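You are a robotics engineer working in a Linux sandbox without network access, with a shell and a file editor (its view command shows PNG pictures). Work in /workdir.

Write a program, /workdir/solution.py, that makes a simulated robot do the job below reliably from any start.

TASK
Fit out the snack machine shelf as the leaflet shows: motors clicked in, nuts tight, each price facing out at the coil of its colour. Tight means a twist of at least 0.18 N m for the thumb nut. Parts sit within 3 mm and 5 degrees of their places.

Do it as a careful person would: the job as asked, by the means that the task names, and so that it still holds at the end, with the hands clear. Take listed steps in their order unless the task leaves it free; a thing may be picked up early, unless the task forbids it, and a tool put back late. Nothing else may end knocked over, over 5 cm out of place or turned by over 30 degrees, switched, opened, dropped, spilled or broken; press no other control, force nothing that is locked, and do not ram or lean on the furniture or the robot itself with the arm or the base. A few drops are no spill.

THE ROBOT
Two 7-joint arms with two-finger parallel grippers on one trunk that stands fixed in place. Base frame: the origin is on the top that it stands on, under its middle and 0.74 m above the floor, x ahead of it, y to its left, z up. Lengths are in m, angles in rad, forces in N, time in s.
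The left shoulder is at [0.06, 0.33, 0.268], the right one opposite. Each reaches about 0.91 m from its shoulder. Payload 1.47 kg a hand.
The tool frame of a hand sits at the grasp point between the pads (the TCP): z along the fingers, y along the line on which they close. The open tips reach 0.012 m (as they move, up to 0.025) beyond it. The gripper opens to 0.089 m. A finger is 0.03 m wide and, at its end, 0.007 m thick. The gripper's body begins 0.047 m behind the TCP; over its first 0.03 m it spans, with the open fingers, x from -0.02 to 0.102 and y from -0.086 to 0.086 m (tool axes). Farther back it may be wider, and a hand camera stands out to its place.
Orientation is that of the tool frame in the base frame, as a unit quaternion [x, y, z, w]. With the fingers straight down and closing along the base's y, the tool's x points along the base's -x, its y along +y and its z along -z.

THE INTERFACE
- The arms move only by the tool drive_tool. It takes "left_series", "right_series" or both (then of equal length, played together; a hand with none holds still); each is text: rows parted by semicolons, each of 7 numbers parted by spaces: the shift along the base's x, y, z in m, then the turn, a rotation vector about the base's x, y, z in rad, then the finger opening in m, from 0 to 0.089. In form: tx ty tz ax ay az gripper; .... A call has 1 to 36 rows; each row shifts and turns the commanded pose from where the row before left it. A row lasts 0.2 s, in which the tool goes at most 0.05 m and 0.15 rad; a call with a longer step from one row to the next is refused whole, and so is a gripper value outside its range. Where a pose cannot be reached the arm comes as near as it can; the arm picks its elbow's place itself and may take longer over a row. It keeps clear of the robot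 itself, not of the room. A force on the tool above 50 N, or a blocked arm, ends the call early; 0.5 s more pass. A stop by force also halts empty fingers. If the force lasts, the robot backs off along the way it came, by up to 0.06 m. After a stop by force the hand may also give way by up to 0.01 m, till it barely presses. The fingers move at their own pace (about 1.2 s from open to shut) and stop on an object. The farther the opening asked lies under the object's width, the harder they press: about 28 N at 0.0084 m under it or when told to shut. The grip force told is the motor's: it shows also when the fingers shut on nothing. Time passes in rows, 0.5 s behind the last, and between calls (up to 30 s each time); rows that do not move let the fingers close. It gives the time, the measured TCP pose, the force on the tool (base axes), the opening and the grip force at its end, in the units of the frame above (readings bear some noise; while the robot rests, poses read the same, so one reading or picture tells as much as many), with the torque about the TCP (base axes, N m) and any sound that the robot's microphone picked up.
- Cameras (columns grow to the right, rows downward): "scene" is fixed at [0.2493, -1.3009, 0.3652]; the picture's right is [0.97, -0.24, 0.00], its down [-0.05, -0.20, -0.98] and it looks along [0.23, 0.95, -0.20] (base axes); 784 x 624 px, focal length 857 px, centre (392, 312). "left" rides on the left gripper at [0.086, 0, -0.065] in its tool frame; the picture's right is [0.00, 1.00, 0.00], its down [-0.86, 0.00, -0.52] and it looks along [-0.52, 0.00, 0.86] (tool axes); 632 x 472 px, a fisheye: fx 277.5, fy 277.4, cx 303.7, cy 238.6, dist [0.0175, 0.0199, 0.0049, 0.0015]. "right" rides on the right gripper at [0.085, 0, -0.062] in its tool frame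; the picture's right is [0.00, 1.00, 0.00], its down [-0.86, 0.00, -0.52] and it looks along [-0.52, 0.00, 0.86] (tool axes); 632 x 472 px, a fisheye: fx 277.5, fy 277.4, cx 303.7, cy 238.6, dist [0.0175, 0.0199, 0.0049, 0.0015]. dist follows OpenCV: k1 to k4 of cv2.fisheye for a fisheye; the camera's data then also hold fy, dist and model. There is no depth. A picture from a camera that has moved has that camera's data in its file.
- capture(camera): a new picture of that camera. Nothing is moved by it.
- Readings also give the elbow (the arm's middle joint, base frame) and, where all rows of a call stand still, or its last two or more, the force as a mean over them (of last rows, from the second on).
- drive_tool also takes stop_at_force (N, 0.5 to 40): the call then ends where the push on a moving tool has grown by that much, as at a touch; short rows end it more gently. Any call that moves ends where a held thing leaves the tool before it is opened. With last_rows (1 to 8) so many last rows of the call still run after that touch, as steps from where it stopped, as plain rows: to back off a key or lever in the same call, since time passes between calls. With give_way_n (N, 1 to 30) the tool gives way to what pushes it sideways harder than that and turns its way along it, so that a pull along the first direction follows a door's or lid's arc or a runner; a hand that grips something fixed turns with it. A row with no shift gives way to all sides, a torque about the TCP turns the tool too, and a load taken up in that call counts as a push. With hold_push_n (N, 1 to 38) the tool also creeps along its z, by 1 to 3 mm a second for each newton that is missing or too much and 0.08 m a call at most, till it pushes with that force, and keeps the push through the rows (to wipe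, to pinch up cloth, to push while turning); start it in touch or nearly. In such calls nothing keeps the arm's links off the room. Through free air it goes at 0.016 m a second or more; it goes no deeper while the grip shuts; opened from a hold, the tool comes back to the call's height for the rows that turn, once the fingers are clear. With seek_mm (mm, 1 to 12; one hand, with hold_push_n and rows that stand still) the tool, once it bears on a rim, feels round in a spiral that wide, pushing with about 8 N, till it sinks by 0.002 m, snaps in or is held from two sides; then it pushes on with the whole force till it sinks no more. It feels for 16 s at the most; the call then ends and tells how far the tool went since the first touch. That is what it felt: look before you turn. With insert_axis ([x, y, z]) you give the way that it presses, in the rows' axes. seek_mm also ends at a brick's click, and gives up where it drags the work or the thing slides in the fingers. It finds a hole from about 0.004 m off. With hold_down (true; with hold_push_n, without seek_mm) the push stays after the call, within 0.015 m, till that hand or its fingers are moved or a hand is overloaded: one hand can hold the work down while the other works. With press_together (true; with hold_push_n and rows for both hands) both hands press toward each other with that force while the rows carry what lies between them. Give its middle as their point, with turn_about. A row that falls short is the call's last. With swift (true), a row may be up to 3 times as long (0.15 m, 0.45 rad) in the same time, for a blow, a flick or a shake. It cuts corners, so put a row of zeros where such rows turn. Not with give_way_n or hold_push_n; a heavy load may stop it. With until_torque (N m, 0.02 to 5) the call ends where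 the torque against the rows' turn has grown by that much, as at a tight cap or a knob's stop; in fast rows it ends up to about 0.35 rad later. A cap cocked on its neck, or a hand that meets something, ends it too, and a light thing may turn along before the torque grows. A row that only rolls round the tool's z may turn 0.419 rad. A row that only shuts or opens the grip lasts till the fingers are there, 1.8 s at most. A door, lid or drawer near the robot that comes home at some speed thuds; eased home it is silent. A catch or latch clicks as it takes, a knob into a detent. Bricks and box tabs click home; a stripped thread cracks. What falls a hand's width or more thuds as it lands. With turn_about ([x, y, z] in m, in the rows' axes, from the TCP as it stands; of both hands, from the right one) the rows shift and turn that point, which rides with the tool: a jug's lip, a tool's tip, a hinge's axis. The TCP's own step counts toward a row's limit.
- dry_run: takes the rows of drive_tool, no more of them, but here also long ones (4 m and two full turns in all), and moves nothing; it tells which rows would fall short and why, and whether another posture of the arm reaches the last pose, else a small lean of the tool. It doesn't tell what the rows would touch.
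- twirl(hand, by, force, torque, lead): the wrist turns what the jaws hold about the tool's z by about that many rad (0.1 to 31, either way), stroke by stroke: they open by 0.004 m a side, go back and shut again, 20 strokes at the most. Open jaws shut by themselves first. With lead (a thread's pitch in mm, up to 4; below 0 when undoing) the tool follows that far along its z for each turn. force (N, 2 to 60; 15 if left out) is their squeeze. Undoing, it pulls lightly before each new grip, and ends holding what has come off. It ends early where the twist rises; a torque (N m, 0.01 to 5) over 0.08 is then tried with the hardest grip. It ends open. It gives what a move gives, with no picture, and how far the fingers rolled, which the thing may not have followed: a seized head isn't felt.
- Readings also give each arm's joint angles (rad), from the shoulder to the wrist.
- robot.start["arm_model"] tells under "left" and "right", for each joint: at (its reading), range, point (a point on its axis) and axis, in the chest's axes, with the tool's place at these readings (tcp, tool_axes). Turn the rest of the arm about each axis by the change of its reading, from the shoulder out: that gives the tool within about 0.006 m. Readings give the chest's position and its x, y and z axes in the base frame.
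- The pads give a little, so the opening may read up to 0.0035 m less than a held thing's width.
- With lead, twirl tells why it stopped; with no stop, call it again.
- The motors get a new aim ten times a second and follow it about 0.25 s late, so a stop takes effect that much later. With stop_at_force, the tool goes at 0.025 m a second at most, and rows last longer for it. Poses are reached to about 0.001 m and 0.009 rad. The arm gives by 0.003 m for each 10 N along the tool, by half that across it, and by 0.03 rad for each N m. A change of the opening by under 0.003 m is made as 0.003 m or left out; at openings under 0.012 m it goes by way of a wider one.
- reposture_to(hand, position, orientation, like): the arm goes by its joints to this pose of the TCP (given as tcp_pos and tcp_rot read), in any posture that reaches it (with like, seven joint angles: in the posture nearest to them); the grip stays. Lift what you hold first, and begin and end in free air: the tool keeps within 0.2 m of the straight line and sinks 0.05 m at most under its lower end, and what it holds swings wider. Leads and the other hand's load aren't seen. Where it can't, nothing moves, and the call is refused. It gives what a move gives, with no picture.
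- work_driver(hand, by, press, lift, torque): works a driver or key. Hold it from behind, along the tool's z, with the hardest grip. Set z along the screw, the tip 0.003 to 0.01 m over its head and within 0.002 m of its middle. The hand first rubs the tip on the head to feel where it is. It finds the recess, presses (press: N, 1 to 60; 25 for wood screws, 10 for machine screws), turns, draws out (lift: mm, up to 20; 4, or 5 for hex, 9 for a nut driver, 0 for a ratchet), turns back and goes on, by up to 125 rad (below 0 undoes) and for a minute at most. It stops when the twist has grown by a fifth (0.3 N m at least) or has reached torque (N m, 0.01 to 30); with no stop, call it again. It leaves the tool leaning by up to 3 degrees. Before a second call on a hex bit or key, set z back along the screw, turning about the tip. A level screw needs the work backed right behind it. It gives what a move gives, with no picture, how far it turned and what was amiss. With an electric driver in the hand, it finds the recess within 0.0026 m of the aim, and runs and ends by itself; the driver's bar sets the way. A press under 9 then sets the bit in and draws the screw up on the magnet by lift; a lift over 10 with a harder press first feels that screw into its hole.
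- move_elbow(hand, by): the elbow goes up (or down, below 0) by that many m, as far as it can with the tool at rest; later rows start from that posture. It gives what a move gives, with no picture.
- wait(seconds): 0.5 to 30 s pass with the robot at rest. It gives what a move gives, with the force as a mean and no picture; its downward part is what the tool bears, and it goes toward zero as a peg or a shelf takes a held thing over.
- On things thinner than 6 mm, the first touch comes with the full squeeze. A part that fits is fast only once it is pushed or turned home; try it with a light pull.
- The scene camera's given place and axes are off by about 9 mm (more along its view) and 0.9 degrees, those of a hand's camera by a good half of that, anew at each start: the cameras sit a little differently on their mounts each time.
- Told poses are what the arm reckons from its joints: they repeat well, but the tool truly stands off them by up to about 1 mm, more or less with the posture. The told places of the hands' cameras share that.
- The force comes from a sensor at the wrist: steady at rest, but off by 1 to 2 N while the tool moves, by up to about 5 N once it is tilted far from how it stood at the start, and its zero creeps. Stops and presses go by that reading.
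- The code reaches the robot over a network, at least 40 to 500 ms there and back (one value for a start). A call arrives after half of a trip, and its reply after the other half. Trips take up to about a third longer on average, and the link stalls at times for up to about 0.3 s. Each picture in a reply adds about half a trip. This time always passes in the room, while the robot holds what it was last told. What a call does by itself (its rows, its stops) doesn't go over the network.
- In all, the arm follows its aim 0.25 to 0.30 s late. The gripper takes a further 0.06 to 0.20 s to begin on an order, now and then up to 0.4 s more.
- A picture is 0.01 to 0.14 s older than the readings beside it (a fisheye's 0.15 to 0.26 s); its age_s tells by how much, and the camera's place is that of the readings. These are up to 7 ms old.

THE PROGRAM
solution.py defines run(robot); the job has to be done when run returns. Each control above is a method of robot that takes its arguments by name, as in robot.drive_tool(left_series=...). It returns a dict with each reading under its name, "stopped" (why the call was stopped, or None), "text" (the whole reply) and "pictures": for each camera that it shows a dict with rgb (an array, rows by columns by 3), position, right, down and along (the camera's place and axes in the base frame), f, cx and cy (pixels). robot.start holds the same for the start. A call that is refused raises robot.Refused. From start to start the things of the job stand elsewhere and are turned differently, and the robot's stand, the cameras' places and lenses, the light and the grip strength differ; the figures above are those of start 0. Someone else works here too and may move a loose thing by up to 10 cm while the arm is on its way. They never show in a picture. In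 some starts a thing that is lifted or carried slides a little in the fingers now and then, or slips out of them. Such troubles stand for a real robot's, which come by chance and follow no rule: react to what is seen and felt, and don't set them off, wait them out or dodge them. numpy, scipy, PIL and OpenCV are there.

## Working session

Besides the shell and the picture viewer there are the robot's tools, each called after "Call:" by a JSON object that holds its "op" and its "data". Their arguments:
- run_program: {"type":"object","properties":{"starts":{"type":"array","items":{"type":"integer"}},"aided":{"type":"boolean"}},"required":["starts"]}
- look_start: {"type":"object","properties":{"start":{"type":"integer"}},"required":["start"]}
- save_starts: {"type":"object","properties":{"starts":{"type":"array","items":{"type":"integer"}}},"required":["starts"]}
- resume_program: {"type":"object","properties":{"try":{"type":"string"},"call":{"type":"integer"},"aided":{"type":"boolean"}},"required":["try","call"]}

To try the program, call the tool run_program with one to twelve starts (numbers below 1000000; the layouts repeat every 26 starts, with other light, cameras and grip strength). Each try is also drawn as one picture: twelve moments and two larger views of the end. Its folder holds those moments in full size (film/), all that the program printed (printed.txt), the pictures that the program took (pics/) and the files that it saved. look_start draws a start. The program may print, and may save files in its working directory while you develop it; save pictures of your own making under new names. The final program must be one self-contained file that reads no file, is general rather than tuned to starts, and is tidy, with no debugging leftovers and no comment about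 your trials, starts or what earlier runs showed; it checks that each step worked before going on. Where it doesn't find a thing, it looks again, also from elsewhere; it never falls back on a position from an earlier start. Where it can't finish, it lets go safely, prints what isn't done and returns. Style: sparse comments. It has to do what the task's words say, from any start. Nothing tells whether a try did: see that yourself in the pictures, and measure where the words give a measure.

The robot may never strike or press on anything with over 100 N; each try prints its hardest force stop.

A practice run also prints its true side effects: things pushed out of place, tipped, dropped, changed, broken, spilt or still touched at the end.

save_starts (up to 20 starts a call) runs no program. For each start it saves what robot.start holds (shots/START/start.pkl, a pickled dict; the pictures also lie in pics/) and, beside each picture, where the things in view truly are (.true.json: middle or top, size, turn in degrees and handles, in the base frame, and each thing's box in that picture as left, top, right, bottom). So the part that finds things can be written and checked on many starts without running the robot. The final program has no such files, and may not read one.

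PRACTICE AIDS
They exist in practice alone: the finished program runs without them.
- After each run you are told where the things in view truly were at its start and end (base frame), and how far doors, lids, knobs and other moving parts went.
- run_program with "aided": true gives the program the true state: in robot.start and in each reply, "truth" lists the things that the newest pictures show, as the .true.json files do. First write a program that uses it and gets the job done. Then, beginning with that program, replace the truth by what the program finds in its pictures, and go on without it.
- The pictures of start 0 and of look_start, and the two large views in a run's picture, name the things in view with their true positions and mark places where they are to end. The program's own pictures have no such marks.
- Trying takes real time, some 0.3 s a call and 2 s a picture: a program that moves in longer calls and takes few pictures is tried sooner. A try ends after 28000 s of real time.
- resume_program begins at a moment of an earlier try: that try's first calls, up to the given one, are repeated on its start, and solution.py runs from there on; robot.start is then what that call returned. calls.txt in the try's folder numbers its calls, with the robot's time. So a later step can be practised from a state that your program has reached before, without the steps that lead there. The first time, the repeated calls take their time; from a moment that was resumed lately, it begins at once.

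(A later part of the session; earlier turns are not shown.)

```bash
cd /workdir; cat src/h_cell.py
```

```text
# ---------------------------------------------------------------- keeping track of the table

SURVEY = (('right', 0.36, -0.56, -38, 0.2, 0.089), ('left', 0.42, -0.02, -45, 0.5, 0.089),
          ('left', 0.16, -0.05, -75, 0.1, 0.089), ('left', 0.39, 0.12, -30, 0.1, 0.03), ('left', 0.3, 0.19, -40, -0.15, 0.089),
          ('right', 0.55, -0.52, -15, 0.5, 0.06), ('right', 0.53, -0.24, 10, 0.5, 0.03), ('right', 0.37, -0.12, 35, 0.2, 0.089))
SURVEY_HEIGHT, OVER_LEAFLET, OVER_PARTS = 0.32, 0.27, 0.075
TOUCH_UP = np.array([0.002, 0.002, 1e-5, 1e-4, 1e-4, 0.03])
STEADY = np.array([0.0003, 0.0005, 0.0003, 0.002, 0.002, 0.002])
SLIDING = np.array([0.004, 0.0006, 0.004, 0.005, 0.12, 0.005])
ASKEW = np.array([0.003, 0.003, 0.002, 0.03, 0.03, 0.03])


def plausible(thing):
    return (thing is not None and thing.edge_share > 0.42 and thing.extent > 40
            and (thing.kind.colour == GREY or thing.colour_share > 0.05))


def certain(thing):
    return plausible(thing) and thing.edge_share > 0.5 and thing.lead > max(30, 0.04 * thing.merit)


def misfit(kind, pose, seated):
    """How far a part is shifted and turned from its seat."""
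    points = [(0, 0, 0), kind.shape.middle]
    angle = min(norm(untwist(inv(seated @ twin) @ pose)[3:]) for twin in kind.twins)
    return norm(carry(pose, points) - carry(seated, points)).max(), tilt(pose, seated) if kind is NUT else angle


def tilt(A, B):
    return np.arccos(np.clip(A[2, :3] @ B[2, :3], -1, 1))


def walls_round(sides):
    """The walls stand close behind the table and a little way off its ends."""
    facing = sides[:, :2] @ min(sides[sides[:, 0] > 0.5], key=lambda side: side[2])[:2]
    return (sides + np.where(facing > 0.7, 0.025, 0.12)[:, None] * Z)[facing > -0.7]


class Table:
    """The arms, what they have seen, and where things are taken to be."""

    def __init__(self, robot):
        self.robot, self.state = robot, dict(robot.start)
        self.arms = {name: Arm(robot, self.state, name) for name in ('left', 'right')}
        self.things = [Thing(MAST, np.eye(4))] + [arm.column for arm in self.arms.values()]
        self.parts, self.views, self.shelf, self.stocked = [], [], None, False
        self.sides = self.walls = np.zeros((0, 3))
        self.floor = OVER_LEAFLET

    def other(self, arm):
        return next(a for a in self.arms.values() if a is not arm)

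    def known(self, but=None):
        return [t for t in self.things if not t.lost and t is not but]

    def around(self, arm, but=None, idle_arm=True):
        other = self.other(arm)
        clouds = [t.cloud for t in self.known(but) if t.arm is not arm and t is not arm.column]
        if idle_arm:
            clouds += [other.cloud(), other.hand.cloud]
        floor = max(self.floor, OVER_PARTS * any(t.lost for t in self.parts))
        return Surroundings(np.vstack(clouds), arm.column.cloud, floor, self.walls, other.posts(other.joints if idle_arm else None))

    def go(self, arm, goal, jaw=None):
        q, cost = arm.postures([goal])
        if cost[0] == np.inf:
            raise Snag('out of reach')
        arm.travel(self.around(arm), goal, q[0], jaw)

    def make_way(self, arm, postures):
        """Folds the other arm away from where this one is about to go."""
        other, stops = self.other(arm), np.array([arm.joints, *postures])
        joints = np.vstack([np.linspace(a, b, 7) for a, b in zip(stops, stops[1:])])
        sweep = np.vstack([arm.cloud(q) for q in joints])
        tree, wrists = cKDTree(np.vstack([sweep, sweep + 0.08 * Z])), cKDTree(arm.links(joints)[:, 6:].reshape(-1, 3))

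        def crowding(q):
            berth = wrists.query(other.posts(q)[11:])[0].min()
            return np.exp(-tree.query(other.cloud(q))[0] / 0.025).sum() + np.exp((BERTH[1] - berth) / 0.02)

        now = crowding(other.joints)
        if now < 0.3 or other.load:
            return
        around, parks = self.around(other), []
        for T, q, strain in self.parks(other):
            cost = crowding(q) + 0.05 * (strain + np.abs(q - other.joints).sum())
            if cost < now - 0.1 and around.hand_gap(T, 0.089) > 0.02:
                parks.append((cost, T, q))
        for _, T, q in sorted(parks, key=lambda park: park[0])[:25]:
            if other.way(around, T, q, 0.089):
                return other.travel(around, T, q)

    def parks(self, arm):
        """Poses high up near the arm's own shoulder, with their joint angles and strain."""
        poses = [hanging((*(arm.chain.shoulder[:2] + radius * ring(1, 1, phase=angle / 2 / np.pi)[0]), height), angle + side)
                 for radius, height in ((0.26, 0.33), (0.2, 0.42), (0.32, 0.44))
                 for angle in np.radians(range(-165, 180, 15)) for side in (-1.3, 0, 1.3)]
        room = Surroundings(np.zeros((1, 3)), np.zeros((1, 3)), 0.0, self.walls, None)
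        return [(T, q, strain) for T, q, strain in zip(poses, *arm.postures(poses))
                if strain < np.inf and room.links_gap(arm.links(q))[0] > 0.008]

    def snap(self, arm):
        arm.call('wait', seconds=0.5)
        picture = self.robot.capture(camera=arm.name)['pictures'][arm.name]
        arm.camera = arm.camera or Camera(picture)
        view = View(arm.camera, picture, arm, self.other(arm).hand)
        floor = ground(view)
        develop(view, (view.scenery(self.known())[0] == 9) & within(self.sides, floor) & (norm(floor - (0.35, -0.2)) < 0.6))
        self.views = self.views[-17:] + [view]
        return view

    def look(self, point, distance=0.2, facing=np.zeros(3), arm=None, jaw=0.089, square=0.0):
        """Takes a picture of a point from a new side: if it can, from the one that facing points to or from behind."""
        seen = [unit(point - v.pose[:3, 3]) * min(1, 1.4 * distance / norm(point - v.pose[:3, 3]))
                for v in self.views if arm in (None, v.arm)]
        busy = [a for a in self.arms.values() if a.load]
        screens = [(t.kind.shape, inv(t.pose)) for t in self.known() + [a.hand for a in busy] if t.arm is None]
        poses, merits = [], []
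        for yaw, lean in itertools.product(np.arange(16) * np.pi / 8, (0.3, -0.05, -0.35, -0.65)[:3 + (norm(facing[:2]) > 0.8)]):
            T = hanging((0, 0, 0), yaw, lean)
            eye = T @ MOUNT @ turn(X, 0.15)
            ray = eye[:3, 2]
            if abs(ray @ facing) < square:
                continue
            poses.append(moved(T, point - ray * distance - eye[:3, 3]))
            hidden = any(shape.hides(carry(back, point - ray * distance), carry(back, [point - 0.06 * ray]))[0] for shape, back in screens)
            merits.append(max(-8 * ray @ facing, 6 * ray @ facing) - 10 * hidden
                          - sum(5 * (d @ d) * np.exp(-norm(unit(d) - ray) ** 2 / 0.3) for d in seen))
        options, arounds = [], {}
        for a in [arm] if arm else [a for a in self.arms.values() if not a.load]:
            arounds[a] = self.around(a, idle_arm=bool(busy))
            joints, costs = a.postures(poses, arounds[a])
            costs += 0.15 * np.abs(joints - a.joints).max(1) + 2 * norm(a.aim[:3, 3] - point) - merits
            usable = (costs < np.inf) & (arounds[a].berth(a.links(joints)) > BERTH[1])
            options += [(costs[i], a, poses[i], joints[i]) for i in np.flatnonzero(usable)]
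        options = [option for option in options if arounds[option[1]].hand_gap(option[2], 0.089) > (0.025 if busy else 0.015)]
        for _, a, T, q in sorted(options, key=lambda option: option[0])[:8]:
            if a.way(arounds[a], T, q, 0.089):
                self.make_way(a, [q])
                if a.way(self.around(a), T, q, 0.089):
                    a.travel(self.around(a), T, q, jaw)
                    return self.snap(a)
        if distance > 0.45:
            raise Snag('no place to look from')
        return self.look(point, distance + 0.05, facing, arm, jaw, square)

    def blind_spot(self, near):
        """The place on the table that has been seen worst, favouring those near a point."""
        grid = np.dstack(np.meshgrid(*(np.arange(a, b, 0.03) for a, b in zip(*WORK_AREA)), 0.03))
        reach = np.min([norm(grid[..., :2] - arm.chain.shoulder[:2]) for arm in self.arms.values()], axis=0)
        need = within(self.sides, grid, 0.03) * (reach < 0.85) / (1 if near is None else 1 + (norm(grid - near) / 0.07) ** 3)
        for view in self.views:
            P = carry(inv(view.pose), grid)
            cells = view.camera.cells(view.camera.project(P))
            shown = 0.3 * ~view.camera.rim[cells] + 0.7 * (norm(P) < view.scenery(self.known())[0][cells])
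            need = need * np.exp(-2 * shown * np.minimum(0.3 / norm(P), 1) ** 3)
        return grid.reshape(-1, 3)[cv2.GaussianBlur(need, (0, 0), 1.5).argmax()]

    def search(self, thing, near):
        kind, search = thing.kind, Search(self.views, self.known(), self.sides)
        if not self.stocked:
            return search.lying(kind, [shift(0, 0, 5 * MM)] + kind.rests[1:] if kind in TAGS.values() else kind.rests)
        found = search.lying(kind, kind.rests, near, self.shelf)
        if thing.haunts:
            haunting = search.best(kind, thing.haunts * 10, 2 * TOUCH_UP, LYING)
            found = haunting if not found or haunting.merit > found.merit - 0.1 * abs(found.merit) else found
        tumbled = search.tumbled(kind, near, found)
        return tumbled if tumbled and (not found or tumbled.merit > found.merit + 0.15 * abs(found.merit) + 15) else found

    def locate(self, thing, near=None, looks=9):
        """Finds a lost thing, looking again from other sides until it is sure of it."""
        kind = thing.kind
        for attempt in range(looks + 1):
            found = self.search(thing, near if attempt < 5 else None) if self.views else None
            if certain(found) or plausible(found) and (attempt >= 3 or kind is LEAFLET):
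                thing.pose, thing.lost, thing.tilted = found.pose, False, found.tilted
                return
            if attempt == looks:
                raise Snag(f'cannot find the {kind.name}')
            if plausible(found) or found and found.edge_share > 0.3 and attempt % 2:
                self.look(found.middle, 0.15 + 0.5 * kind.shape.radius, found.pose[:3, np.ptp(kind.bounds, axis=1).argmin()])
            else:
                self.look(self.blind_spot(near), 0.22)

    def lose(self, thing, *views):
        thing.lost, thing.seat, thing.checked, self.views = True, None, False, list(views)

    def refit(self, thing, view):
        """Touches up the pose of a thing at rest from one view; tells whether it is still about there."""
        spread = TOUCH_UP + thing.tilted * np.array([0, 0, 0.001, 0.02, 0.02, 0])
        search = Search([view], self.known(thing), self.sides)
        found = search.near(thing.kind, [thing.pose], spread, spread / 5)
        if thing.kind in (COVER, *TAGS.values()):
            found = search.slide(found, found.pose[:3, 0], (-7.5, 7.5), spread / 5)
        if plausible(found):
            thing.pose = found.pose
        return plausible(found)

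    def audit(self, view, but=None):
        """Marks the loose parts as lost that are not where this view should show them."""
        for thing in self.parts:
            if thing is not but and thing.seat is None and thing.arm is None and not thing.lost \
                    and norm(thing.middle - view.pose[:3, 3]) < 0.3:
                found = Search([view], self.known(thing), self.sides).judge(thing.kind, thing.pose, TOUCH_UP / 3)
                if found.extent > 150 and found.edge_share < 0.25:
                    self.lose(thing, view)

    def gauge_load(self, view, side=None):
        """Measures how the held part sits in the fingers. Its own hand's camera sees a thin part edge on."""
        arm, thing = view.arm, view.arm.load
        kind, down = thing.kind, -arm.pose[2, :3]
        search = Search([view, side] if side else [view], self.known(thing), self.sides, arm)
        found = kept = search.judge(kind, thing.pose, STEADY)
        if side or kind not in (*THIN, NUT):
            spread = SLIDING + (kind in COILS.values()) * np.array([0, 0, 0, 0.04, 0, 0.03])
            starts = [moved(thing.pose, sag * down) for sag in np.linspace(0, 0.009, 12)]
            found = search.near(kind, starts, spread, np.maximum(spread / 6, STEADY))
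            found = search.slide(found, X, (-4.5, 4.5), np.maximum(spread / 6, STEADY))
        elif kind in TAGS.values():
            found = search.slide(kept, down, (-1.5, 12), STEADY)
        thing.pose = (found if found.merit > kept.merit + 0.02 * abs(kept.merit) + 5 else kept).pose

    def side_view(self, arm):
        """What the other arm sees of this one's load, if it can get there."""
        thing, self.views = arm.load, []
        try:
            view = self.look(carry(thing.placed, thing.kind.shape.middle), 0.18 + 0.3 * thing.kind.shape.radius,
                             arm.pose[:3, 1], square=0.42)
        except Snag as snag:
            print(f'No side view: {snag}')
            view = None
        else:
            self.line_up(view)
        self.make_way(arm, [arm.joints])
        return view

    def line_up(self, view):
        fit([sight(self.shelf, view, self.known())], {}, (4, 3, 2, 1.5), [view])

    def gauge_shelf(self, view):
        """Touches up the pose of the shelf, and with it those of the parts in it."""
        for slack in (0, 0.005, 0.03):
            if slack:
                others = [t for t in self.known(self.shelf) if t.seat is None]
                self.shelf.pose = Search([view], others, self.sides).near(
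                    SHELF, [self.shelf.pose] * 60, np.array([slack, slack, 0, 0, 0, 5 * slack]), TOUCH_UP).pose
                self.seat_parts()
            sighting = sight(self.shelf, view, self.known())
            fit([sighting], {self.shelf: TOUCH_UP / 3}, (4, 3, 2, 1.5), [view])
            self.seat_parts()
            borne, length = sighting.support()
            if borne > 0.33 * length:
                return
        self.lose(self.shelf, view)
        raise Snag('the shelf has moved')

    def follow_shelf(self):
        seated = [t for t in self.parts if t.seat is not None]
        for attempt in range(4):
            self.look(self.shelf.pose[:3, 3], 0.28)
            found = Search(self.views, [t for t in self.known() if t not in seated], self.sides).near(
                SHELF, [self.shelf.pose] * 200, np.array([0.05, 0.05, 0, 0, 0, 0.2]), LYING)
            if attempt and found.edge_share > 0.3:
                self.shelf.pose, self.shelf.lost = found.pose, False
                return self.gauge_shelf(self.views[-1])
        raise Snag('cannot find the shelf')

    def seat_parts(self):
        for thing in self.parts:
            if thing.seat is not None:
                thing.pose = self.shelf.pose @ thing.seat

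    def inspect(self, thing):
        """Measures where a fitted part is, from the present views."""
        kind, search = thing.kind, Search(self.views, self.known(thing), self.sides)
        if kind not in THIN:
            return search.near(kind, [thing.pose] * 5, ASKEW, ASKEW / 4)
        found = search.best(kind, [thing.pose] * 5, ASKEW, ASKEW / 4)
        return search.slide(found, found.pose[:3, int(kind is DIVIDER)], (-6, 6), ASKEW / 4)

    def verify(self, thing, view=None):
        """Checks from up to three sides that a fitted part sits in its seat; if not, it counts as loose again."""
        kind, self.views = thing.kind, [view] if view and thing.kind not in THIN else []
        facing = {DIVIDER: X, **dict.fromkeys(TAGS.values(), -Y)}.get(kind, np.zeros(3))
        for count in (1, 2, 3):
            if len(self.views) < count:
                self.look(thing.middle, 0.16 + 0.4 * kind.shape.radius, thing.pose[:3, :3] @ facing)
            (self.gauge_shelf if count == 1 else self.line_up)(self.views[-1])
            found = self.inspect(thing)
            off, angle = misfit(kind, found.pose, thing.pose)
            if plausible(found) and off < 0.0022 + 0.0003 * min(thing.refits, 2) and (angle < 0.06 or kind is NUT):
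                thing.checked = True
                return
        thing.refits += 1
        if plausible(found):
            thing.seat, thing.pose, thing.tilted = None, found.pose, True
        else:
            self.lose(thing, *self.views)
        raise Snag('it is not in its seat')

    def add(self, kind, pose=None):
        thing = Thing(kind, np.eye(4) if pose is None else pose)
        if pose is None:
            self.locate(thing)
        self.things.append(thing)
        return thing

    def calibrate(self, reaches, views=()):
        """Fits the shelf and the cameras' mounts together; tells how much of the shelf's edges then shows."""
        sightings = [sight(self.shelf, view, self.known()) for view in self.views]
        fit(sightings + [finger_sighting(view) for view in self.views], {self.shelf: LYING}, reaches, views,
            [arm.camera for arm in self.arms.values()])
        borne, length = np.sum([s.support() for s in sightings], axis=0)
        return borne / (length + 1)

    def survey(self):
        for arm in self.arms.values():
            arm.glide(moved(arm.aim, (0, 0, max(SURVEY_HEIGHT - arm.aim[2, 3], 0))))
        for name, x, y, yaw, lean, jaw in SURVEY:
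            self.go(self.arms[name], hanging((x, y, SURVEY_HEIGHT), np.radians(yaw), lean), jaw)
            self.snap(self.arms[name])

    def find_shelf(self):
        for attempt in range(4):
            for arm in self.arms.values():
                centre_on_fingers(arm.camera, [view for view in self.views if view.arm is arm])
            self.sides = table_sides(self.views, np.array([arm.chain.shoulder[:2] for arm in self.arms.values()]))
            self.walls = walls_round(self.sides)
            self.shelf = Search(self.views, self.known(), self.sides).lying(SHELF, SHELF.rests)
            if self.shelf and self.calibrate((6, 5, 4, 3, 2)) > 0.42:
                break
            self.look(self.shelf.middle if self.shelf and attempt % 2 == 0 else self.blind_spot(None), 0.4)
        else:
            raise Snag('cannot find the shelf')
        self.things.append(self.shelf)
        self.add(LEAFLET)
        self.floor = OVER_PARTS
        for name, jaw in itertools.product(('right', 'left'), (0.089, 0.045, 0.014)):
            self.look(self.shelf.pose[:3, 3], 0.23, Z, self.arms[name], jaw)
        self.calibrate((4, 3, 2, 1.5, 1.5), self.views)
        for arm in self.arms.values():
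            arm.camera.doubt = 0.0015

    def take_stock(self):
        self.parts = [self.add(kind) for kind in (*COILS.values(), MOTOR, MOTOR, MOTOR, *TAGS.values(), COVER, NUT, NUT)]
        tags = [t for t in self.parts if t.kind in TAGS.values()]
        self.add(HOLDER, planar(*np.median([t.middle[:2] for t in tags], axis=0), heading(tags[0].pose)))
        rack = self.add(FULL_RACK)
        rack.kind = RACK
        self.parts += [self.add(DIVIDER, rack.pose @ shift(x * MM, 0, 8 * MM)) for x in (-22, 22)]
        for view in self.views:
            view.layers.clear()
        self.stocked, self.floor = True, 0.0
```

```bash
cd /workdir; cat src/g_find.py; sed -n 298,310p src/e_arm.py; cat dev/z_dev.py dev/sum.sh dev/ck.py; ls runs | tail -8
```

```text
# ---------------------------------------------------------------- finding things

WORK_AREA = (-0.3, -1.0), (1.05, 0.65)
# Per colour, against the table's: warmth, its rise with shade, its spread, greenness, its spread, range of lightness.
PALETTE = np.array([
    (0.0, 0.28, 0.035, 0.002, 0.012, -0.3, 0.15), (-0.27, 0.04, 0.03, -0.03, 0.01, -1.9, -0.35),
    (-0.2, 0.03, 0.035, -0.03, 0.01, -2.2, -1.0), (-0.065, 0.07, 0.035, -0.01, 0.012, -0.7, -0.05),
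    (-0.23, 0.13, 0.04, -0.02, 0.014, -0.5, 0.15), (-0.17, 0.15, 0.05, -0.02, 0.014, -0.5, 0.25),
    (0.0, 0.2, 0.06, 0.01, 0.014, -1.0, 0.1), (-0.95, 0.2, 0.13, -0.115, 0.02, -1.4, -0.2),
    (0.85, 0.0, 0.11, -0.36, 0.05, -1.4, -0.4), (1.0, 0.0, 0.13, 0.36, 0.06, -1.1, -0.2),
    (-0.03, 0.0, 0.1, 0.46, 0.08, -1.5, -0.4)], np.float32)


def tints(pixels, wood):
    """How well each pixel matches each colour, as eight times its log odds against the best."""
    r, g, b = np.log((pixels + 10) / (wood + 10)).astype(np.float32).T[:, :, None]
    warm, rise, warm_spread, green, green_spread, low, high = PALETTE.T
    light = (r + g + b) / 3
    blur = 1 + np.clip(-light, 0, 1.2)
    off = (((r - b - warm + rise * np.maximum(light, -1.2)) / (warm_spread * blur)) ** 2
           + ((g - (r + b) / 2 - green) / (green_spread * blur)) ** 2
           + ((light - np.clip(light, low, high)) / 0.25) ** 2)
    odds = -4 * np.log1p(off / 5) - 0.5 * np.log(warm_spread * green_spread * (high - low + 0.5))
    return np.clip(8 * (odds - odds.max(1, keepdims=True)), -127, 0).astype(np.int8)


def grain(image):
    """The strength and direction of edges as the cosine and sine of twice their angle, sharp to blurred."""
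    gx, gy = (cv2.Sobel(image, cv2.CV_32F, *order, scale=0.25) for order in ((1, 0), (0, 1)))
    xx, yy, xy = (gx * gx).sum(2), (gy * gy).sum(2), (gx * gy).sum(2)
    field = np.dstack([xx - yy, 2 * xy]) / (xx + yy + 250)[..., None]
    field = cv2.resize(field, None, fx=0.5, fy=0.5, interpolation=cv2.INTER_AREA)
    return [(cv2.GaussianBlur(field, (0, 0), blur) * blur).reshape(-1, 2).astype(np.float16) for blur in (0.8, 1.8, 4)]


def ground(view, height=0.0):
    """Where each ray of a view meets a level plane."""
    T = view.pose
    rays = view.camera.rays @ T[:3, :3].T
    return T[:2, 3] + rays[:, :2] * ((height - T[2, 3]) / np.minimum(rays[:, 2:], -0.01))


def develop(view, bare):
    """Reads a view's colours against those of the table, which may show in the bare cells."""
    pixels = cv2.resize(view.image, None, fx=0.5, fy=0.5, interpolation=cv2.INTER_AREA).reshape(-1, 3).astype(np.float32)
    r, g, b = np.log(pixels + 10).T
    wooden = bare & (pixels[:, 1] > 110) & (np.abs(r - b - 0.33) < 0.17) & (np.abs(g - (r + b) / 2 - 0.04) < 0.08)
    if wooden.sum() > 2500 or view.camera.wood is None:
        view.camera.wood = np.median(pixels[wooden if wooden.any() else bare], axis=0)
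    view.tints, view.edges = tints(pixels, view.camera.wood), grain(view.image)


def overhead(view, grid):
    """For a level grid of points: their cells in a view, their distances and the edges there as seen from above."""
    P = carry(inv(view.pose), grid).astype(np.float32)
    pixels = view.camera.project(P)
    cells = view.camera.cells(pixels)
    across = np.sqrt(view.edges[0][cells] @ np.complex64((1, 1j)))
    dy, dx = ((d @ np.complex64((1, -1j)) * across).real for d in np.gradient(pixels, axis=(0, 1)))
    return cells, norm(P), np.abs(across) ** 2 * np.exp(2j * np.arctan2(dy, dx))


def table_sides(views, bases):
    """The four sides of the table top, each as an outward normal and its distance from the origin."""
    step = 0.005
    grid = np.dstack(np.meshgrid(np.arange(-0.6, 1.5, step), np.arange(-1.5, 1.2, step), 0.0))
    votes, field, weight = 0, 0, 0.1
    for view in views:
        cells, far, edges = overhead(view, grid)
        odds, trust = view.tints / 8, (view.scenery([])[1][cells] != UNSEEN) / far ** 2
        votes = votes + trust * np.tanh((odds[:, WOOD] - np.delete(odds, [WOOD, IVORY, GREY], 1).max(1)) / 2)[cells]
        field, weight = field + trust * edges, weight + trust
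    rows, columns = np.nonzero(np.abs(field / weight)[5:-5, 5:-5] > 0.05) + np.array([[5], [5]])
    points, field, wooden = grid[rows, columns, :2], (field / weight)[rows, columns], votes / weight > 0.3

    def side(normal):
        right, up = np.round(4 * normal).astype(int)
        strength = np.clip((field * np.conj(normal @ (1, 1j)) ** 2).real, 0, 0.16) * wooden[rows - up, columns - right]
        profile = np.convolve(np.bincount(((points @ normal + 2.5) * 1000).astype(int), strength, 5000), np.ones(12), 'same')
        profile[:int(((bases @ normal).max() + 2.54) * 1000)] = 0
        last = np.flatnonzero(profile >= 0.45 * profile.max()).max()
        return *normal, (last - 30 + profile[last - 30:last + 1].argmax()) / 1000 - 2.5, profile.max()

    options = np.array([[side(n) for n in ring(1, 4, phase=phase)] for phase in np.arange(0, 1, 1 / 120)])
    return options[options[..., 3].sum(1).argmax(), :, :3]


def within(sides, points, margin=0.0):
    return (points[..., :2] @ sides[:, :2].T < sides[:, 2] - margin).all(-1)


def nudged(poses, centre, steps):
    """Poses shifted and turned, each about its own copy of a point."""
    turns = Rotation.from_rotvec(steps[:, 3:]).as_matrix()
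    arms, out = poses[:, :3, :3] @ centre, poses.copy()
    out[:, :3, :3] = turns @ poses[:, :3, :3]
    out[:, :3, 3] += steps[:, :3] + arms - out[:, :3, :3] @ centre
    return out


def apart(kind, A, B):
    """How far two poses of a kind differ, as the largest shift of its corners."""
    corners = corners_of(kind.bounds[None])
    return min(norm(carry(A, corners) - carry(B @ twin, corners)).max() for twin in kind.twins)


class Search:
    """Looks for one more thing in some views, given the others."""

    def __init__(self, views, others, sides, arm=None):
        self.views, self.others, self.sides, self.arm = views, others, sides, arm
        self.random, self.layers = np.random.default_rng(0), []
        for view in views:
            depth, colour = view.scenery(others)
            known = (colour != UNSEEN) & ((depth < 9) | within(sides, ground(view)))
            behind = np.take_along_axis(view.tints, np.where(known, colour, 0)[:, None].astype(int), 1)
            gain = np.tanh((view.tints - np.maximum(behind, -32).astype(np.float32)) / 24) * known[:, None]
            self.layers.append((view, depth, gain.astype(np.float16)))

    def seeds(self, kind, heights, count, near=None):
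        """Places where the kind's colour shows and is not yet accounted for."""
        step = kind.mark_size / 3
        low, high = WORK_AREA if near is None else (near[:2] - 0.16, near[:2] + 0.16)
        grid = np.stack(np.meshgrid(heights, *(np.arange(a, b, step) for a, b in zip(low, high)), indexing='ij'), -1)
        points = grid.reshape(-1, 3)[:, [1, 2, 0]]
        total, weight = np.zeros(len(points)), np.full(len(points), 3.0)
        for view, depth, gain in self.layers:
            P = carry(inv(view.pose), points)
            cells = view.camera.cells(view.camera.project(P))
            trust = (norm(P) < depth[cells] + 0.004) / (norm(P) ** 2 + 0.05)
            total, weight = total + trust * np.maximum(gain[cells, kind.colour], 0), weight + trust
        merit = (within(self.sides, points) * (total / weight) ** 2).reshape(grid.shape[:3])
        merit = np.array([cv2.GaussianBlur(level, (0, 0), 1.3) for level in merit]).ravel()
        found = []
        while len(found) < count and merit.max() > (0.15 * found[0][1] if found else 0.002):
            found.append((points[merit.argmax()], merit.max()))
            merit[norm(points - found[-1][0]) < 1.5 * kind.mark_size] = -1
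        return [point for point, _ in found]

    def traces(self, kind, rest, count, near=None):
        """Poses at which the edges of the kind's top show, for things that are much like the table in colour."""
        step, points = 0.003, carry(rest, kind.shape.points)
        top = points[:, 2] > points[:, 2].max() - 0.5 * MM
        height, runs = points[top, 2].mean(), kind.shape.tangents[top] @ rest[:3, :3].T
        low, high = (WORK_AREA if near is None else (near[:2] - 0.25, near[:2] + 0.25))
        grid = np.dstack(np.meshgrid(*(np.arange(a, b, step) for a, b in zip(low, high)), height))
        field, weight = 0, 3.0
        for view, depth, _ in self.layers:
            cells, far, lines = overhead(view, grid)
            trust = (far < depth[cells]) / (far ** 2 + 0.05)
            field, weight = field + trust * lines, weight + trust
        field = field / weight * within(self.sides, grid)
        radius = int(norm(points[:, :2]).max() / step) + 2
        best, yaws, found = np.full(field.shape, -np.inf), np.zeros(field.shape), []
        for yaw in np.radians(np.arange(0, 360, 4)):
            columns, rows = np.round(carry(turn(Z, yaw), points[top])[:, :2] / step).astype(int).T + radius
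            stencil = np.zeros((2 * radius + 1, 2 * radius + 1), complex)
            np.add.at(stencil, (rows, columns), -(unit(runs) @ (1, 1j, 0) * np.exp(1j * yaw)) ** 2)
            merit = sum(cv2.filter2D(part(field).astype(np.float32), -1, part(stencil).astype(np.float32))
                        for part in (np.real, np.imag))
            yaws[merit > best], best = yaw, np.maximum(merit, best)
        for _ in range(count):
            row, column = np.unravel_index(best.argmax(), best.shape)
            centre = planar(*grid[row, column, :2], yaws[row, column])
            found += [centre @ turn(Z, half) @ rest for half in (0, np.pi)]
            best[max(row - 3, 0):row + 4, max(column - 3, 0):column + 4] = -1
        return found

    def rough(self, kind, poses, slack):
        """A quick merit for many poses, blind to what a thing hides of itself."""
        shape, merit = kind.shape, np.zeros(len(poses))
        every, each = len(shape.patches) // 110 + 1, len(shape.points) // 110 + 1
        faces, colours = shape.patches[::every], shape.patch_colours[::every]
        lines = np.vstack([shape.points[::each], shape.wire[::2]])
        tangents = np.vstack([shape.tangents[::each], shape.wire_runs[::2]])
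        points = np.vstack([faces, lines, lines + tangents * 2 * MM]).astype(np.float32)
        sides, sharp = shape.sides[::each], shape.sharp[::each]
        for view, depth, gain in self.layers:
            T = (view.origin(self.arm) @ poses).astype(np.float32)
            eye = -np.einsum('nd,ndk->nk', T[:, :3, 3], T[:, :3, :3])
            P = points @ T[:, :3, :3].transpose(0, 2, 1) + T[:, None, :3, 3]
            far, pixels = np.sqrt(np.einsum('nkd,nkd->nk', P, P)), view.camera.project(P)
            cells = view.camera.cells(pixels[:, :-len(lines)])
            seen = far[:, :-len(lines)] < depth[cells] + 0.004
            a, b = len(faces), len(faces) + len(lines)
            facing = np.maximum(eye @ shape.patch_normals[::every].T - (faces * shape.patch_normals[::every]).sum(1), 0)
            area = facing / far[:, :a] ** 3 * every * (2 * shape.step * view.camera.focal[0]) ** 2
            turned = sum(eye @ n.T > (n * shape.points[::each]).sum(1) for n in (sides[:, 0], sides[:, 1]))
            length = np.c_[np.where(turned == 1, 1, 0.4 * (turned == 2) * sharp) * each * shape.step,
                           np.full((len(poses), len(shape.wire[::2])), 0.012)] / (2 * MM)
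            u, v = np.moveaxis(pixels[:, b:] - pixels[:, a:b], -1, 0)
            field = view.edges[np.searchsorted((1.5, 5), slack * view.camera.focal[0] / np.median(far[:, 0]))][cells[:, a:]]
            match = ((v * v - u * u) * field[..., 0] - 2 * u * v * field[..., 1]) / (np.hypot(u, v) + 1e-6)
            merit += (0.004 / kind.mark_size * (seen[:, :a] * area * gain[cells[:, :a], colours]).sum(1)
                      + (seen[:, a:] * length * match).sum(1)) * view.weight(kind, T)
        return merit

    def climb(self, kind, poses, spread, keep):
        """Random ascent from many poses; gives the best ones that differ from each other."""
        slack = max(spread[:3].max(), 0.5 * spread[3:].max() * kind.shape.radius)
        merit = np.concatenate([self.rough(kind, poses[i:i + 500], slack) for i in range(0, len(poses), 500)])
        scales = np.geomspace(1, 0.0006 / slack, int(2.6 * np.log(slack / 0.0004)) + 1)
        for scale, count in zip(scales, np.geomspace(90, 10, len(scales))):
            poses = self.distinct(kind, poses, merit, max(count, keep))
            tries = int(np.clip(300 / len(poses), 10, 40))
            steps = self.random.normal(size=(len(poses), tries, 6)) * spread * scale
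            steps[:, 0] = 0
            trials = nudged(np.repeat(poses, tries, 0), kind.mark, steps.reshape(-1, 6))
            merit = self.rough(kind, trials, slack * scale).reshape(len(poses), tries)
            poses, merit = trials[np.arange(len(poses)) * tries + merit.argmax(1)], merit.max(1)
        return self.distinct(kind, poses, merit, keep)

    @staticmethod
    def distinct(kind, poses, merit, count):
        marks = corners_of(kind.bounds[None])[[0, 3, 5, 6]] if len(kind.twins) < 3 else np.array([(0, 0, 0), (0, 0, 0.02)])
        marks = marks @ poses[:, :3, :3].transpose(0, 2, 1) + poses[:, None, :3, 3]
        chosen, merit = [], merit.copy()
        while len(chosen) < count and merit.max() > -np.inf:
            chosen.append(merit.argmax())
            merit[norm(marks - marks[chosen[-1]]).max(1) < min(0.35 * kind.mark_size, 0.012)] = -np.inf
        return poses[chosen]

    def judge(self, kind, pose, freedom, reaches=(3, 2, 1.5)):
        """Fits a thing to the edges; gives it with its merit and the share of its edges and colour that show."""
        thing = Thing(kind, pose)
        thing.arm = self.arm
        sightings = [Sighting(thing, view, depth) for view, depth, _ in self.layers]
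        fit(sightings, {thing: freedom}, reaches)
        sums = np.zeros(4)
        for s, (view, depth, gain) in zip(sightings, self.layers):
            T = view.seen(thing)
            cells, depths, colours = view.camera.cast(kind.shape.solids, T)
            front = depths < depth[cells] + 0.002
            sums += np.r_[s.support(), 4 * gain[cells[front], colours[front]].sum(dtype=float), 4 * front.sum()] * view.weight(kind, T)
        thing.merit = sums[0] - 0.3 * sums[1] + 0.004 / kind.mark_size * sums[2]
        thing.edge_share, thing.colour_share, thing.extent = sums[0] / (sums[1] + 8), sums[2] / (sums[3] + 30), sums[1]
        return thing

    def near(self, kind, poses, spread, freedom, keep=3):
        """The likeliest thing near any of the poses."""
        things = [self.judge(kind, pose, freedom) for pose in [*self.climb(kind, np.array(poses), spread, keep), poses[0]]]
        return max(things, key=lambda t: t.merit)

    def slide(self, thing, axis, span, freedom):
        """Settles a thing along an axis on which its long edges tell nothing."""
        kind, steps = thing.kind, np.arange(span[0], span[1] + 0.1, 1.5) * MM
< truncated lines 249-253 >
....middle - best.middle) @ axis for t in trials])
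        return self.judge(kind, moved(best.pose, np.average(along, weights=weights * (np.abs(along) < 4 * MM)) * axis), freedom, (2, 1.5))

    def buried(self, kind, pose):
        points = carry(pose, kind.shape.patches[::5])
        return any(t.kind.shape.inside(carry(inv(t.placed), points)).mean() > 0.2 for t in self.others)

    def best(self, kind, poses, spread, freedom):
        """The same, with its lead over the ways to mistake it."""
        first = self.near(kind, poses, spread, freedom, 4)
        others = [moved(T, (0, 0, kind.foot(first.pose) - kind.foot(T))) for T in first.pose @ np.reshape(kind.mixups, (-1, 4, 4))]
        others = self.climb(kind, np.array(others), spread / 3, len(others)) if others else []
        things = sorted([first] + [self.judge(kind, pose, freedom) for pose in others], key=lambda t: -t.merit)
        things[0].lead = things[0].merit - (things[1].merit if things[1:] else 0)
        return things[0]

    def guesses(self, kind, rests, near, lifts=(0,)):
        if kind.colour == GREY:
            poses = [pose for rest in rests for lift in lifts for pose in self.traces(kind, moved(rest, lift * Z), 30, near)]
            return [pose for pose in poses if not self.buried(kind, pose)], 0.004, 0.03
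        heights = np.unique(np.round([carry(rest, kind.mark)[2] + lift for rest in rests for lift in lifts], 2))
        step = np.clip(0.012 / kind.shape.radius, 0.12, 0.3)
        poses = [planar(*seed[:2], yaw) @ moved(rest, (*-mark[:2], min(lifts, key=lambda lift: abs(mark[2] + lift - seed[2]))))
                 for seed in self.seeds(kind, heights, 4, near) for yaw in np.arange(0, 2 * np.pi / len(kind.twins), step)
                 for rest in rests for mark in [carry(rest, kind.mark)]]
        return poses, 0.3 * kind.mark_size, 0.7 * step

    def lying(self, kind, rests, near=None, shelf=None):
        """The likeliest thing of a kind that lies in one of the given ways, on the table or on the shelf."""
        poses, slack, swing = self.guesses(kind, rests, near)
        if shelf:
            poses = [moved(T, FLOOR * MM * Z * (np.abs(carry(inv(shelf.pose) @ T, kind.shape.middle)[:2]) < (0.11, 0.125)).all())
                     for T in poses]
        return self.best(kind, poses, np.array([slack, slack, 0, 0, 0, swing]), LYING) if poses else None

    def tumbled(self, kind, near, lying):
        """The likeliest thing of a kind in any pose, as when it has fallen onto others."""
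        poses, slack, swing = self.guesses(kind, kind.rests, near, (0.01, 0.03, 0.05))
        poses = np.repeat([*poses, *[lying.pose] * 20] if lying else poses, 4, axis=0)
        if not len(poses):
            return None
        poses = nudged(poses, kind.mark, self.random.normal(size=(len(poses), 6)) * (0, 0, 0.004, 0.3, 0.3, 0))
        found = self.best(kind, poses, np.array([slack, slack, slack, 0.15, 0.15, max(swing, 0.1)]), FREE)
        found.tilted = True
        return found if kind.foot(found.pose) > -0.003 else None
        return self.route(around, self.aim, self.joints, goal, q, opening, self.load and (self.load.kind, self.load.pose))

    def travel(self, around, goal, q, jaw=None):
        knots = None if q is None else self.way(around, goal, q, max(jaw or 0, self.read('opening')))
        if knots is None:
            raise Snag('no clear way')
        tops = self.chain.forward(knots)[0]
        by_rows, rows = self.load and alike(self.joints, q), between(self.aim, tops[0], 0.025)
        for a, b, top in zip(knots, knots[1:], tops[1:]):
            if not by_rows and np.abs(b - a).max() > 0.35:
                if rows and norm(rows[-1][:3, 3] - self.aim[:3, 3]) > 0.003:
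                    self.follow(rows)
                rows = []


# ================= development only
import io, os, pickle, sys, time, traceback
np.set_printoptions(suppress=True, precision=2, linewidth=200)
KINDS = {k.name: k for k in (SHELF, DIVIDER, MOTOR, COVER, NUT, LEAFLET, RACK, HOLDER, FULL_RACK, COLUMN, MAST, *COILS.values(), *TAGS.values())}
GRASPS = {id(g): (k.name, i) for k in KINDS.values() for i, g in enumerate(k.grasps)}
DEV = dict(calls=0, job=None, views=0, log=None, truth=[])
RESUME = None
cv2.setNumThreads(1)


class Pk(pickle.Pickler):
    def persistent_id(s, o):
        if isinstance(o, Kind): return 'k', o.name
        if isinstance(o, Grasp): return ('g',) + GRASPS[id(o)]
        if isinstance(o, Counted): return 'r',
        if isinstance(o, Chain): return 'c', o.name
        if isinstance(o, View) and s.short: return 'v', o.file, o.arm, o.camera, o.error
        if isinstance(o, Camera): return 'm', o.name, o.picture, o.error, o.doubt, o.wood
    def reducer_override(s, o):
        if isinstance(o, type) and o.__name__ in ('Job', 'Table', 'Arm', 'Thing', 'Hold', 'Errand'): return eval, ('__import__("builtins").DEVG["%s"]' % o.__name__,)
        return NotImplemented
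import builtins; builtins.DEVG = globals()


def load_view(file, arm, camera, error):
    d = pickle.load(open(file, 'rb')); v = View.__new__(View)
    v.camera, v.arm, v.opening, v.told, v.error, v.layers, v.file = camera, arm, d['opening'], d['told'], error, {}, file
    v.other_hand = Thing(hand_kind(d['hand'][0]), d['hand'][1]) if 'hand' in d else Thing(hand_kind(89), shift(0, 0, 5))
    v.image = cv2.imdecode(d['png'], 1); v.name = os.path.basename(file)[:-4]
    wood = camera.wood; camera.wood = d['wood']; develop(v, np.zeros(len(camera.rays), bool)); camera.wood = wood
    return v


def load_ck(file, robot=None, views=True):
    start = pickle.load(open(os.path.dirname(file) + '/model.pkl', 'rb')); cams = {}; memo = {}
    class Up(pickle.Unpickler):
        def persistent_load(s, p):
            if p[0] == 'k': return KINDS[p[1]]
            if p[0] == 'g': return KINDS[p[1]].grasps[p[2]]
            if p[0] == 'r': return robot
            if p[0] == 'c':
                c = Chain(start['arm_model'][p[1]], frame(np.array(start['chest axes']).T, start['chest position'])); c.name = p[1]; return c
            if p[0] == 'v':
                if p[1] not in memo: memo[p[1]] = load_view(os.path.dirname(file) + '/../' + p[1], *p[2:]) if views else None
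                return memo[p[1]]
            if p[0] == 'm':
                if p[1] not in cams:
                    c = cams[p[1]] = Camera(dict(p[2], rgb=np.zeros((472, 632, 3)))); c.name, c.picture, c.error, c.doubt, c.wood = p[1:]
                return cams[p[1]]
    d = Up(open(file, 'rb')).load(); tb = d['job'].table; tb.__dict__.setdefault('floor', 0.0)
    for t in tb.things: t.__dict__.setdefault('refits', 0); t.__dict__.setdefault('checked', t.seat is not None)
    for a in tb.arms.values(): a.__dict__.setdefault('sounds', '')
    return d


def log(*a):
    if DEV['log']: print('%d t%.0f c%.0f' % (DEV['calls'], DEV['job'].table.state['time'] if DEV['job'] else 0, time.process_time()), *a, file=DEV['log'], flush=True)
    elif DEV.get('echo'): print(*a)


def checkpoint(tag, **extra):
    if not DEV['log']: return
    st = DEV['job'].table.state; keep = {k: st.pop(k) for k in ('pictures', 'arm_model') if k in st}
    p = Pk(open('ck%04d_%s.pkl' % (DEV['calls'], tag), 'wb')); p.short = True
    p.dump(dict(job=DEV['job'], truth=DEV['truth'], **extra)); st.update(keep)


def pstr(T): return '%s r%s' % (np.round(T[:3, 3] * 1000, 1).tolist(), np.round(np.degrees(Rotation.from_matrix(T[:3, :3]).as_rotvec()), 1).tolist())


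def vs_truth(thing):
    want = {'red coil': 'red snack', 'yellow coil': 'yellow snack', 'green coil': 'green snack', 'motor': 'coil motor', 'rack of dividers': 'rack'}.get(thing.kind.name, thing.kind.name)
    c = [t for t in DEV['truth'] if want in t['name'] and not (want == 'divider' and 'rack' in t['name'])]
    if not c or thing.arm: return ''
    t = min(c, key=lambda t: norm(thing.middle - t['centre']))
    return 'ERR %s yaw%.0f tilt %.0f/%.0f' % (np.round((thing.middle - t['centre']) * 1000).tolist(), np.degrees(wrap(heading(thing.pose) - np.radians(t['yaw']))), np.degrees(np.arccos(np.clip(thing.pose[2, 2], -1, 1))), t['tilt'])


class Counted:
    def __init__(s, robot): s.robot, s.start, s.Refused = robot, robot.start, robot.Refused
    def __getattr__(s, name):
        def call(**a):
            DEV['calls'] += 1
            try: r = getattr(s.robot, name)(**a)
            except s.Refused as e:
                log('  !', name, 'REFUSED', str(e)[:200]); raise
            for t in r.get('truth') or []:
                DEV['truth'] = [u for u in DEV['truth'] if u['name'] != t['name'] or norm(np.subtract(u['centre'], t['centre'])) > 0.012] + [t]
            h = a.get('hand') or ('left' if 'left_series' in a else 'right' if 'right_series' in a else None)
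            if h:
                log('  .', name[:5], h[0], '%dr' % (a.get(h + '_series', '').count(';') + 1), {k: v for k, v in a.items() if k in ('stop_at_force', 'seek_mm', 'hold_push_n')} or '', np.round(np.array(r[h + '_tcp_pos']) * 1000, 1).tolist(), 'F', r[h + '_wrist_force'], 'op %.1f' % (r[h + '_opening'] * 1000), r.get('heard') or '', (r['stopped'] or '')[:110], r['text'].split('chest axes')[-1].split('\n', 1)[-1].replace('\n', '|')[:150] if name == 'twirl' or 'seek_mm' in a else '')
            return r
        return call


def spy(cls, name, after):
    f = getattr(cls, name)
    def g(s, *a, **k):
        try: r = f(s, *a, **k)
        except Snag as e:
            if not getattr(e, 'told', 0): log('SNAG in', name, e)
            e.told = 1; raise
        after(s, r, *a); return r
    setattr(cls, name, g)


def before(cls, name, pre):
    f = getattr(cls, name)
    def g(s, *a, **k):
        pre(s, *a); return f(s, *a, **k)
    setattr(cls, name, g)


_camera = Camera.__init__
def _cam(s, picture): _camera(s, picture); s.picture = {k: v for k, v in picture.items() if k != 'rgb'}
Camera.__init__ = _cam


def _snap(s, v, arm):
    if not DEV['log']: return
    arm.camera.name = arm.name; v.file = os.path.basename(os.getcwd()) + '/v%04d.pkl' % DEV['calls']
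    pickle.dump(dict(png=cv2.imencode('.png', v.image)[1], told=v.told, hand=(int(round(s.other(arm).read('opening') / MM)), v.other_hand.pose), opening=v.opening, wood=arm.camera.wood), open('../' + v.file, 'wb'))
    log('snap', arm.name); checkpoint('snap')


def held_err(t): return vs_truth(Thing(t.kind, t.placed))
def desc(t): return 'None' if t is None else '%s m%.0f l%.0f e%.2f c%.2f x%.0f %s %s' % (t.kind.name, t.merit, getattr(t, 'lead', -1), t.edge_share, t.colour_share, t.extent, 'TILTED' if t.tilted else '', vs_truth(t) or pstr(t.pose))
def gidx(h): return '%s g%d c%.1f gape%.0f back%.0f' % (h.arm.name, GRASPS[id(h.grasp)][1], h.cost, h.gape * 1000, h.back * 1000)
spy(Table, 'snap', _snap)
spy(Table, 'search', lambda s, r, *a: log('search', desc(r)))
spy(Table, 'calibrate', lambda s, r, *a: log('calibrate %.2f' % r, vs_truth(s.shelf), [np.round(a.camera.error * 1000, 1).tolist() for a in s.arms.values()]))
spy(Table, 'refit', lambda s, r, t, v: log('refit', r, t.kind.name, pstr(t.pose @ inv(DEV['was'])).split(' r')[1], np.round((t.middle - carry(DEV['was'], t.kind.shape.middle)) * 1000, 1), vs_truth(t)))
before(Table, 'refit', lambda s, t, v: DEV.update(was=t.pose))
before(Table, 'gauge_load', lambda s, v, *a: DEV.update(was=v.arm.load.pose))
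spy(Table, 'gauge_load', lambda s, r, v, side=None: log('gauge_load', 'SIDE' if side else '', np.round((v.arm.load.middle - carry(DEV['was'], v.arm.load.kind.shape.middle)) * 1000, 1), pstr(v.arm.load.pose @ inv(DEV['was'])).split(' r')[1], held_err(v.arm.load)))
before(Table, 'gauge_shelf', lambda s, v: DEV.update(was=s.shelf.pose))
spy(Table, 'gauge_shelf', lambda s, r, v: log('gauge_shelf %.2f' % (lambda a, b: a / (b + 1))(*sight(s.shelf, v, s.known()).support()), pstr(inv(DEV['was']) @ s.shelf.pose), 'view', np.round(v.error[:3] * 1000, 1)))
spy(Table, 'lose', lambda s, r, t, *a: log('LOSE', t.kind.name))
spy(Job, 'plan', lambda s, r, *a: log('PLAN', r[0].kind.name, 'final' if r[1] else 'rest', 'pick', gidx(r[0].pick), 'put', gidx(r[0].put), 'lift%.0f' % (r[0].put.lift * 1000)))
spy(Errand, 'lower', lambda s, r, *a: log('lower short %.1f' % (r[1] * 1000), 'off', np.round((s.arm.pose - r[0])[:3, 3] @ s.table.shelf.pose[:3, :3] * 1000, 1)))
Job.done = property(lambda s: 14 - len(s.pending()))
before(Job, 'attempt', lambda s, *a: (log('ATTEMPT', s.done, a[0].name), checkpoint('try%02d' % s.done)))
spy(Table, 'inspect', lambda s, r, t: log('inspect', desc(r), 'off', np.round((r.middle - t.middle) @ s.shelf.pose[:3, :3] * 1000, 1), pstr(inv(t.pose) @ r.pose).split(' r')[1]))
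for _c, _names in ((Errand, 'size_up take bring set_down insert tighten let_go give_up fit'), (Table, 'verify look'), (Job, 'attempt prepare recover find_lost')):
    for _n in _names.split():
        if hasattr(_c, _n): spy(_c, _n, lambda *a: None)
_job = Job.__init__
def _init(s, robot):
    if RESUME:
        ck = load_ck(RESUME, robot); s.__dict__.update(ck['job'].__dict__); DEV['truth'] = ck['truth']
        s.table.state.update({k: v for k, v in robot.start.items() if k != 'pictures'}); s.prepare = lambda: None
        Job.prepare = lambda s: None; del s.prepare
        DEV['calls'] = int(os.path.basename(RESUME)[2:6]); open('model.pkl', 'wb').write(open(os.path.dirname(RESUME) + '/model.pkl', 'rb').read())
    else:
        _job(s, robot); pickle.dump({k: v for k, v in robot.start.items() if k != 'pictures'}, open('model.pkl', 'wb'))
        for a in s.table.arms.values(): a.chain.name = a.name
    DEV['job'] = s
Job.__init__ = _init
_run = run
def run(robot):
    DEV['log'] = open('log.txt', 'w'); DEV['truth'] = list(robot.start.get('truth') or [])
    try: _run(Counted(robot))
    except Exception: log(traceback.format_exc()); print(traceback.format_exc()[-500:])
    import resource
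    log('END done', DEV['job'].done, 'MB', resource.getrusage(0).ru_maxrss // 1024); checkpoint('end')
#!/bin/bash
# compact per-run summary
for r in "$@"; do echo -n "$(basename $r): "; awk '/ATTEMPT/{k=substr($6,1,3); if($8!="")k=substr($6,1,1)"tag"; else if($7=="coil")k=substr($6,1,1)"coil"; if($5!=n){printf " |%s",k; n=$5}} /PLAN/{printf " %s", ($0~/final/)?"F":"r"} /lower short/{ if($6>2.3) printf " %s",$6 } /SIDE/{printf " S"} /seek_mm/{printf " k"} /inspect/{printf "i"} /SNAG/{printf " [%s:%s %s %s@%s]",$6,$(NF-2),$(NF-1),$NF,$1} /END/{print " END",$2,$3,$8}' n=-1 $r/log.txt; done
import glob
for f in sorted(glob.glob('/workdir/src/[a-y]_*.py')): exec(compile(open(f).read(),f,'exec'))
exec(compile(open('/workdir/dev/z_dev.py').read(),'z_dev','exec'))
exec(open('/workdir/dev/lib.py').read().split("np.set_printoptions",1)[1].split('\n',1)[1])
DEV['echo']=True
def ck(run,pat,i=0,views=True):
    f=sorted(glob.glob(f'/workdir/runs/{run}/ck{pat}*.pkl'))[i]; d=load_ck(f,None,views); DEV['truth']=d['truth']; return d['job']
018_start6
019_start2
020_start1
020_start10
020_start12
020_start4
020_start7
020_start8
```

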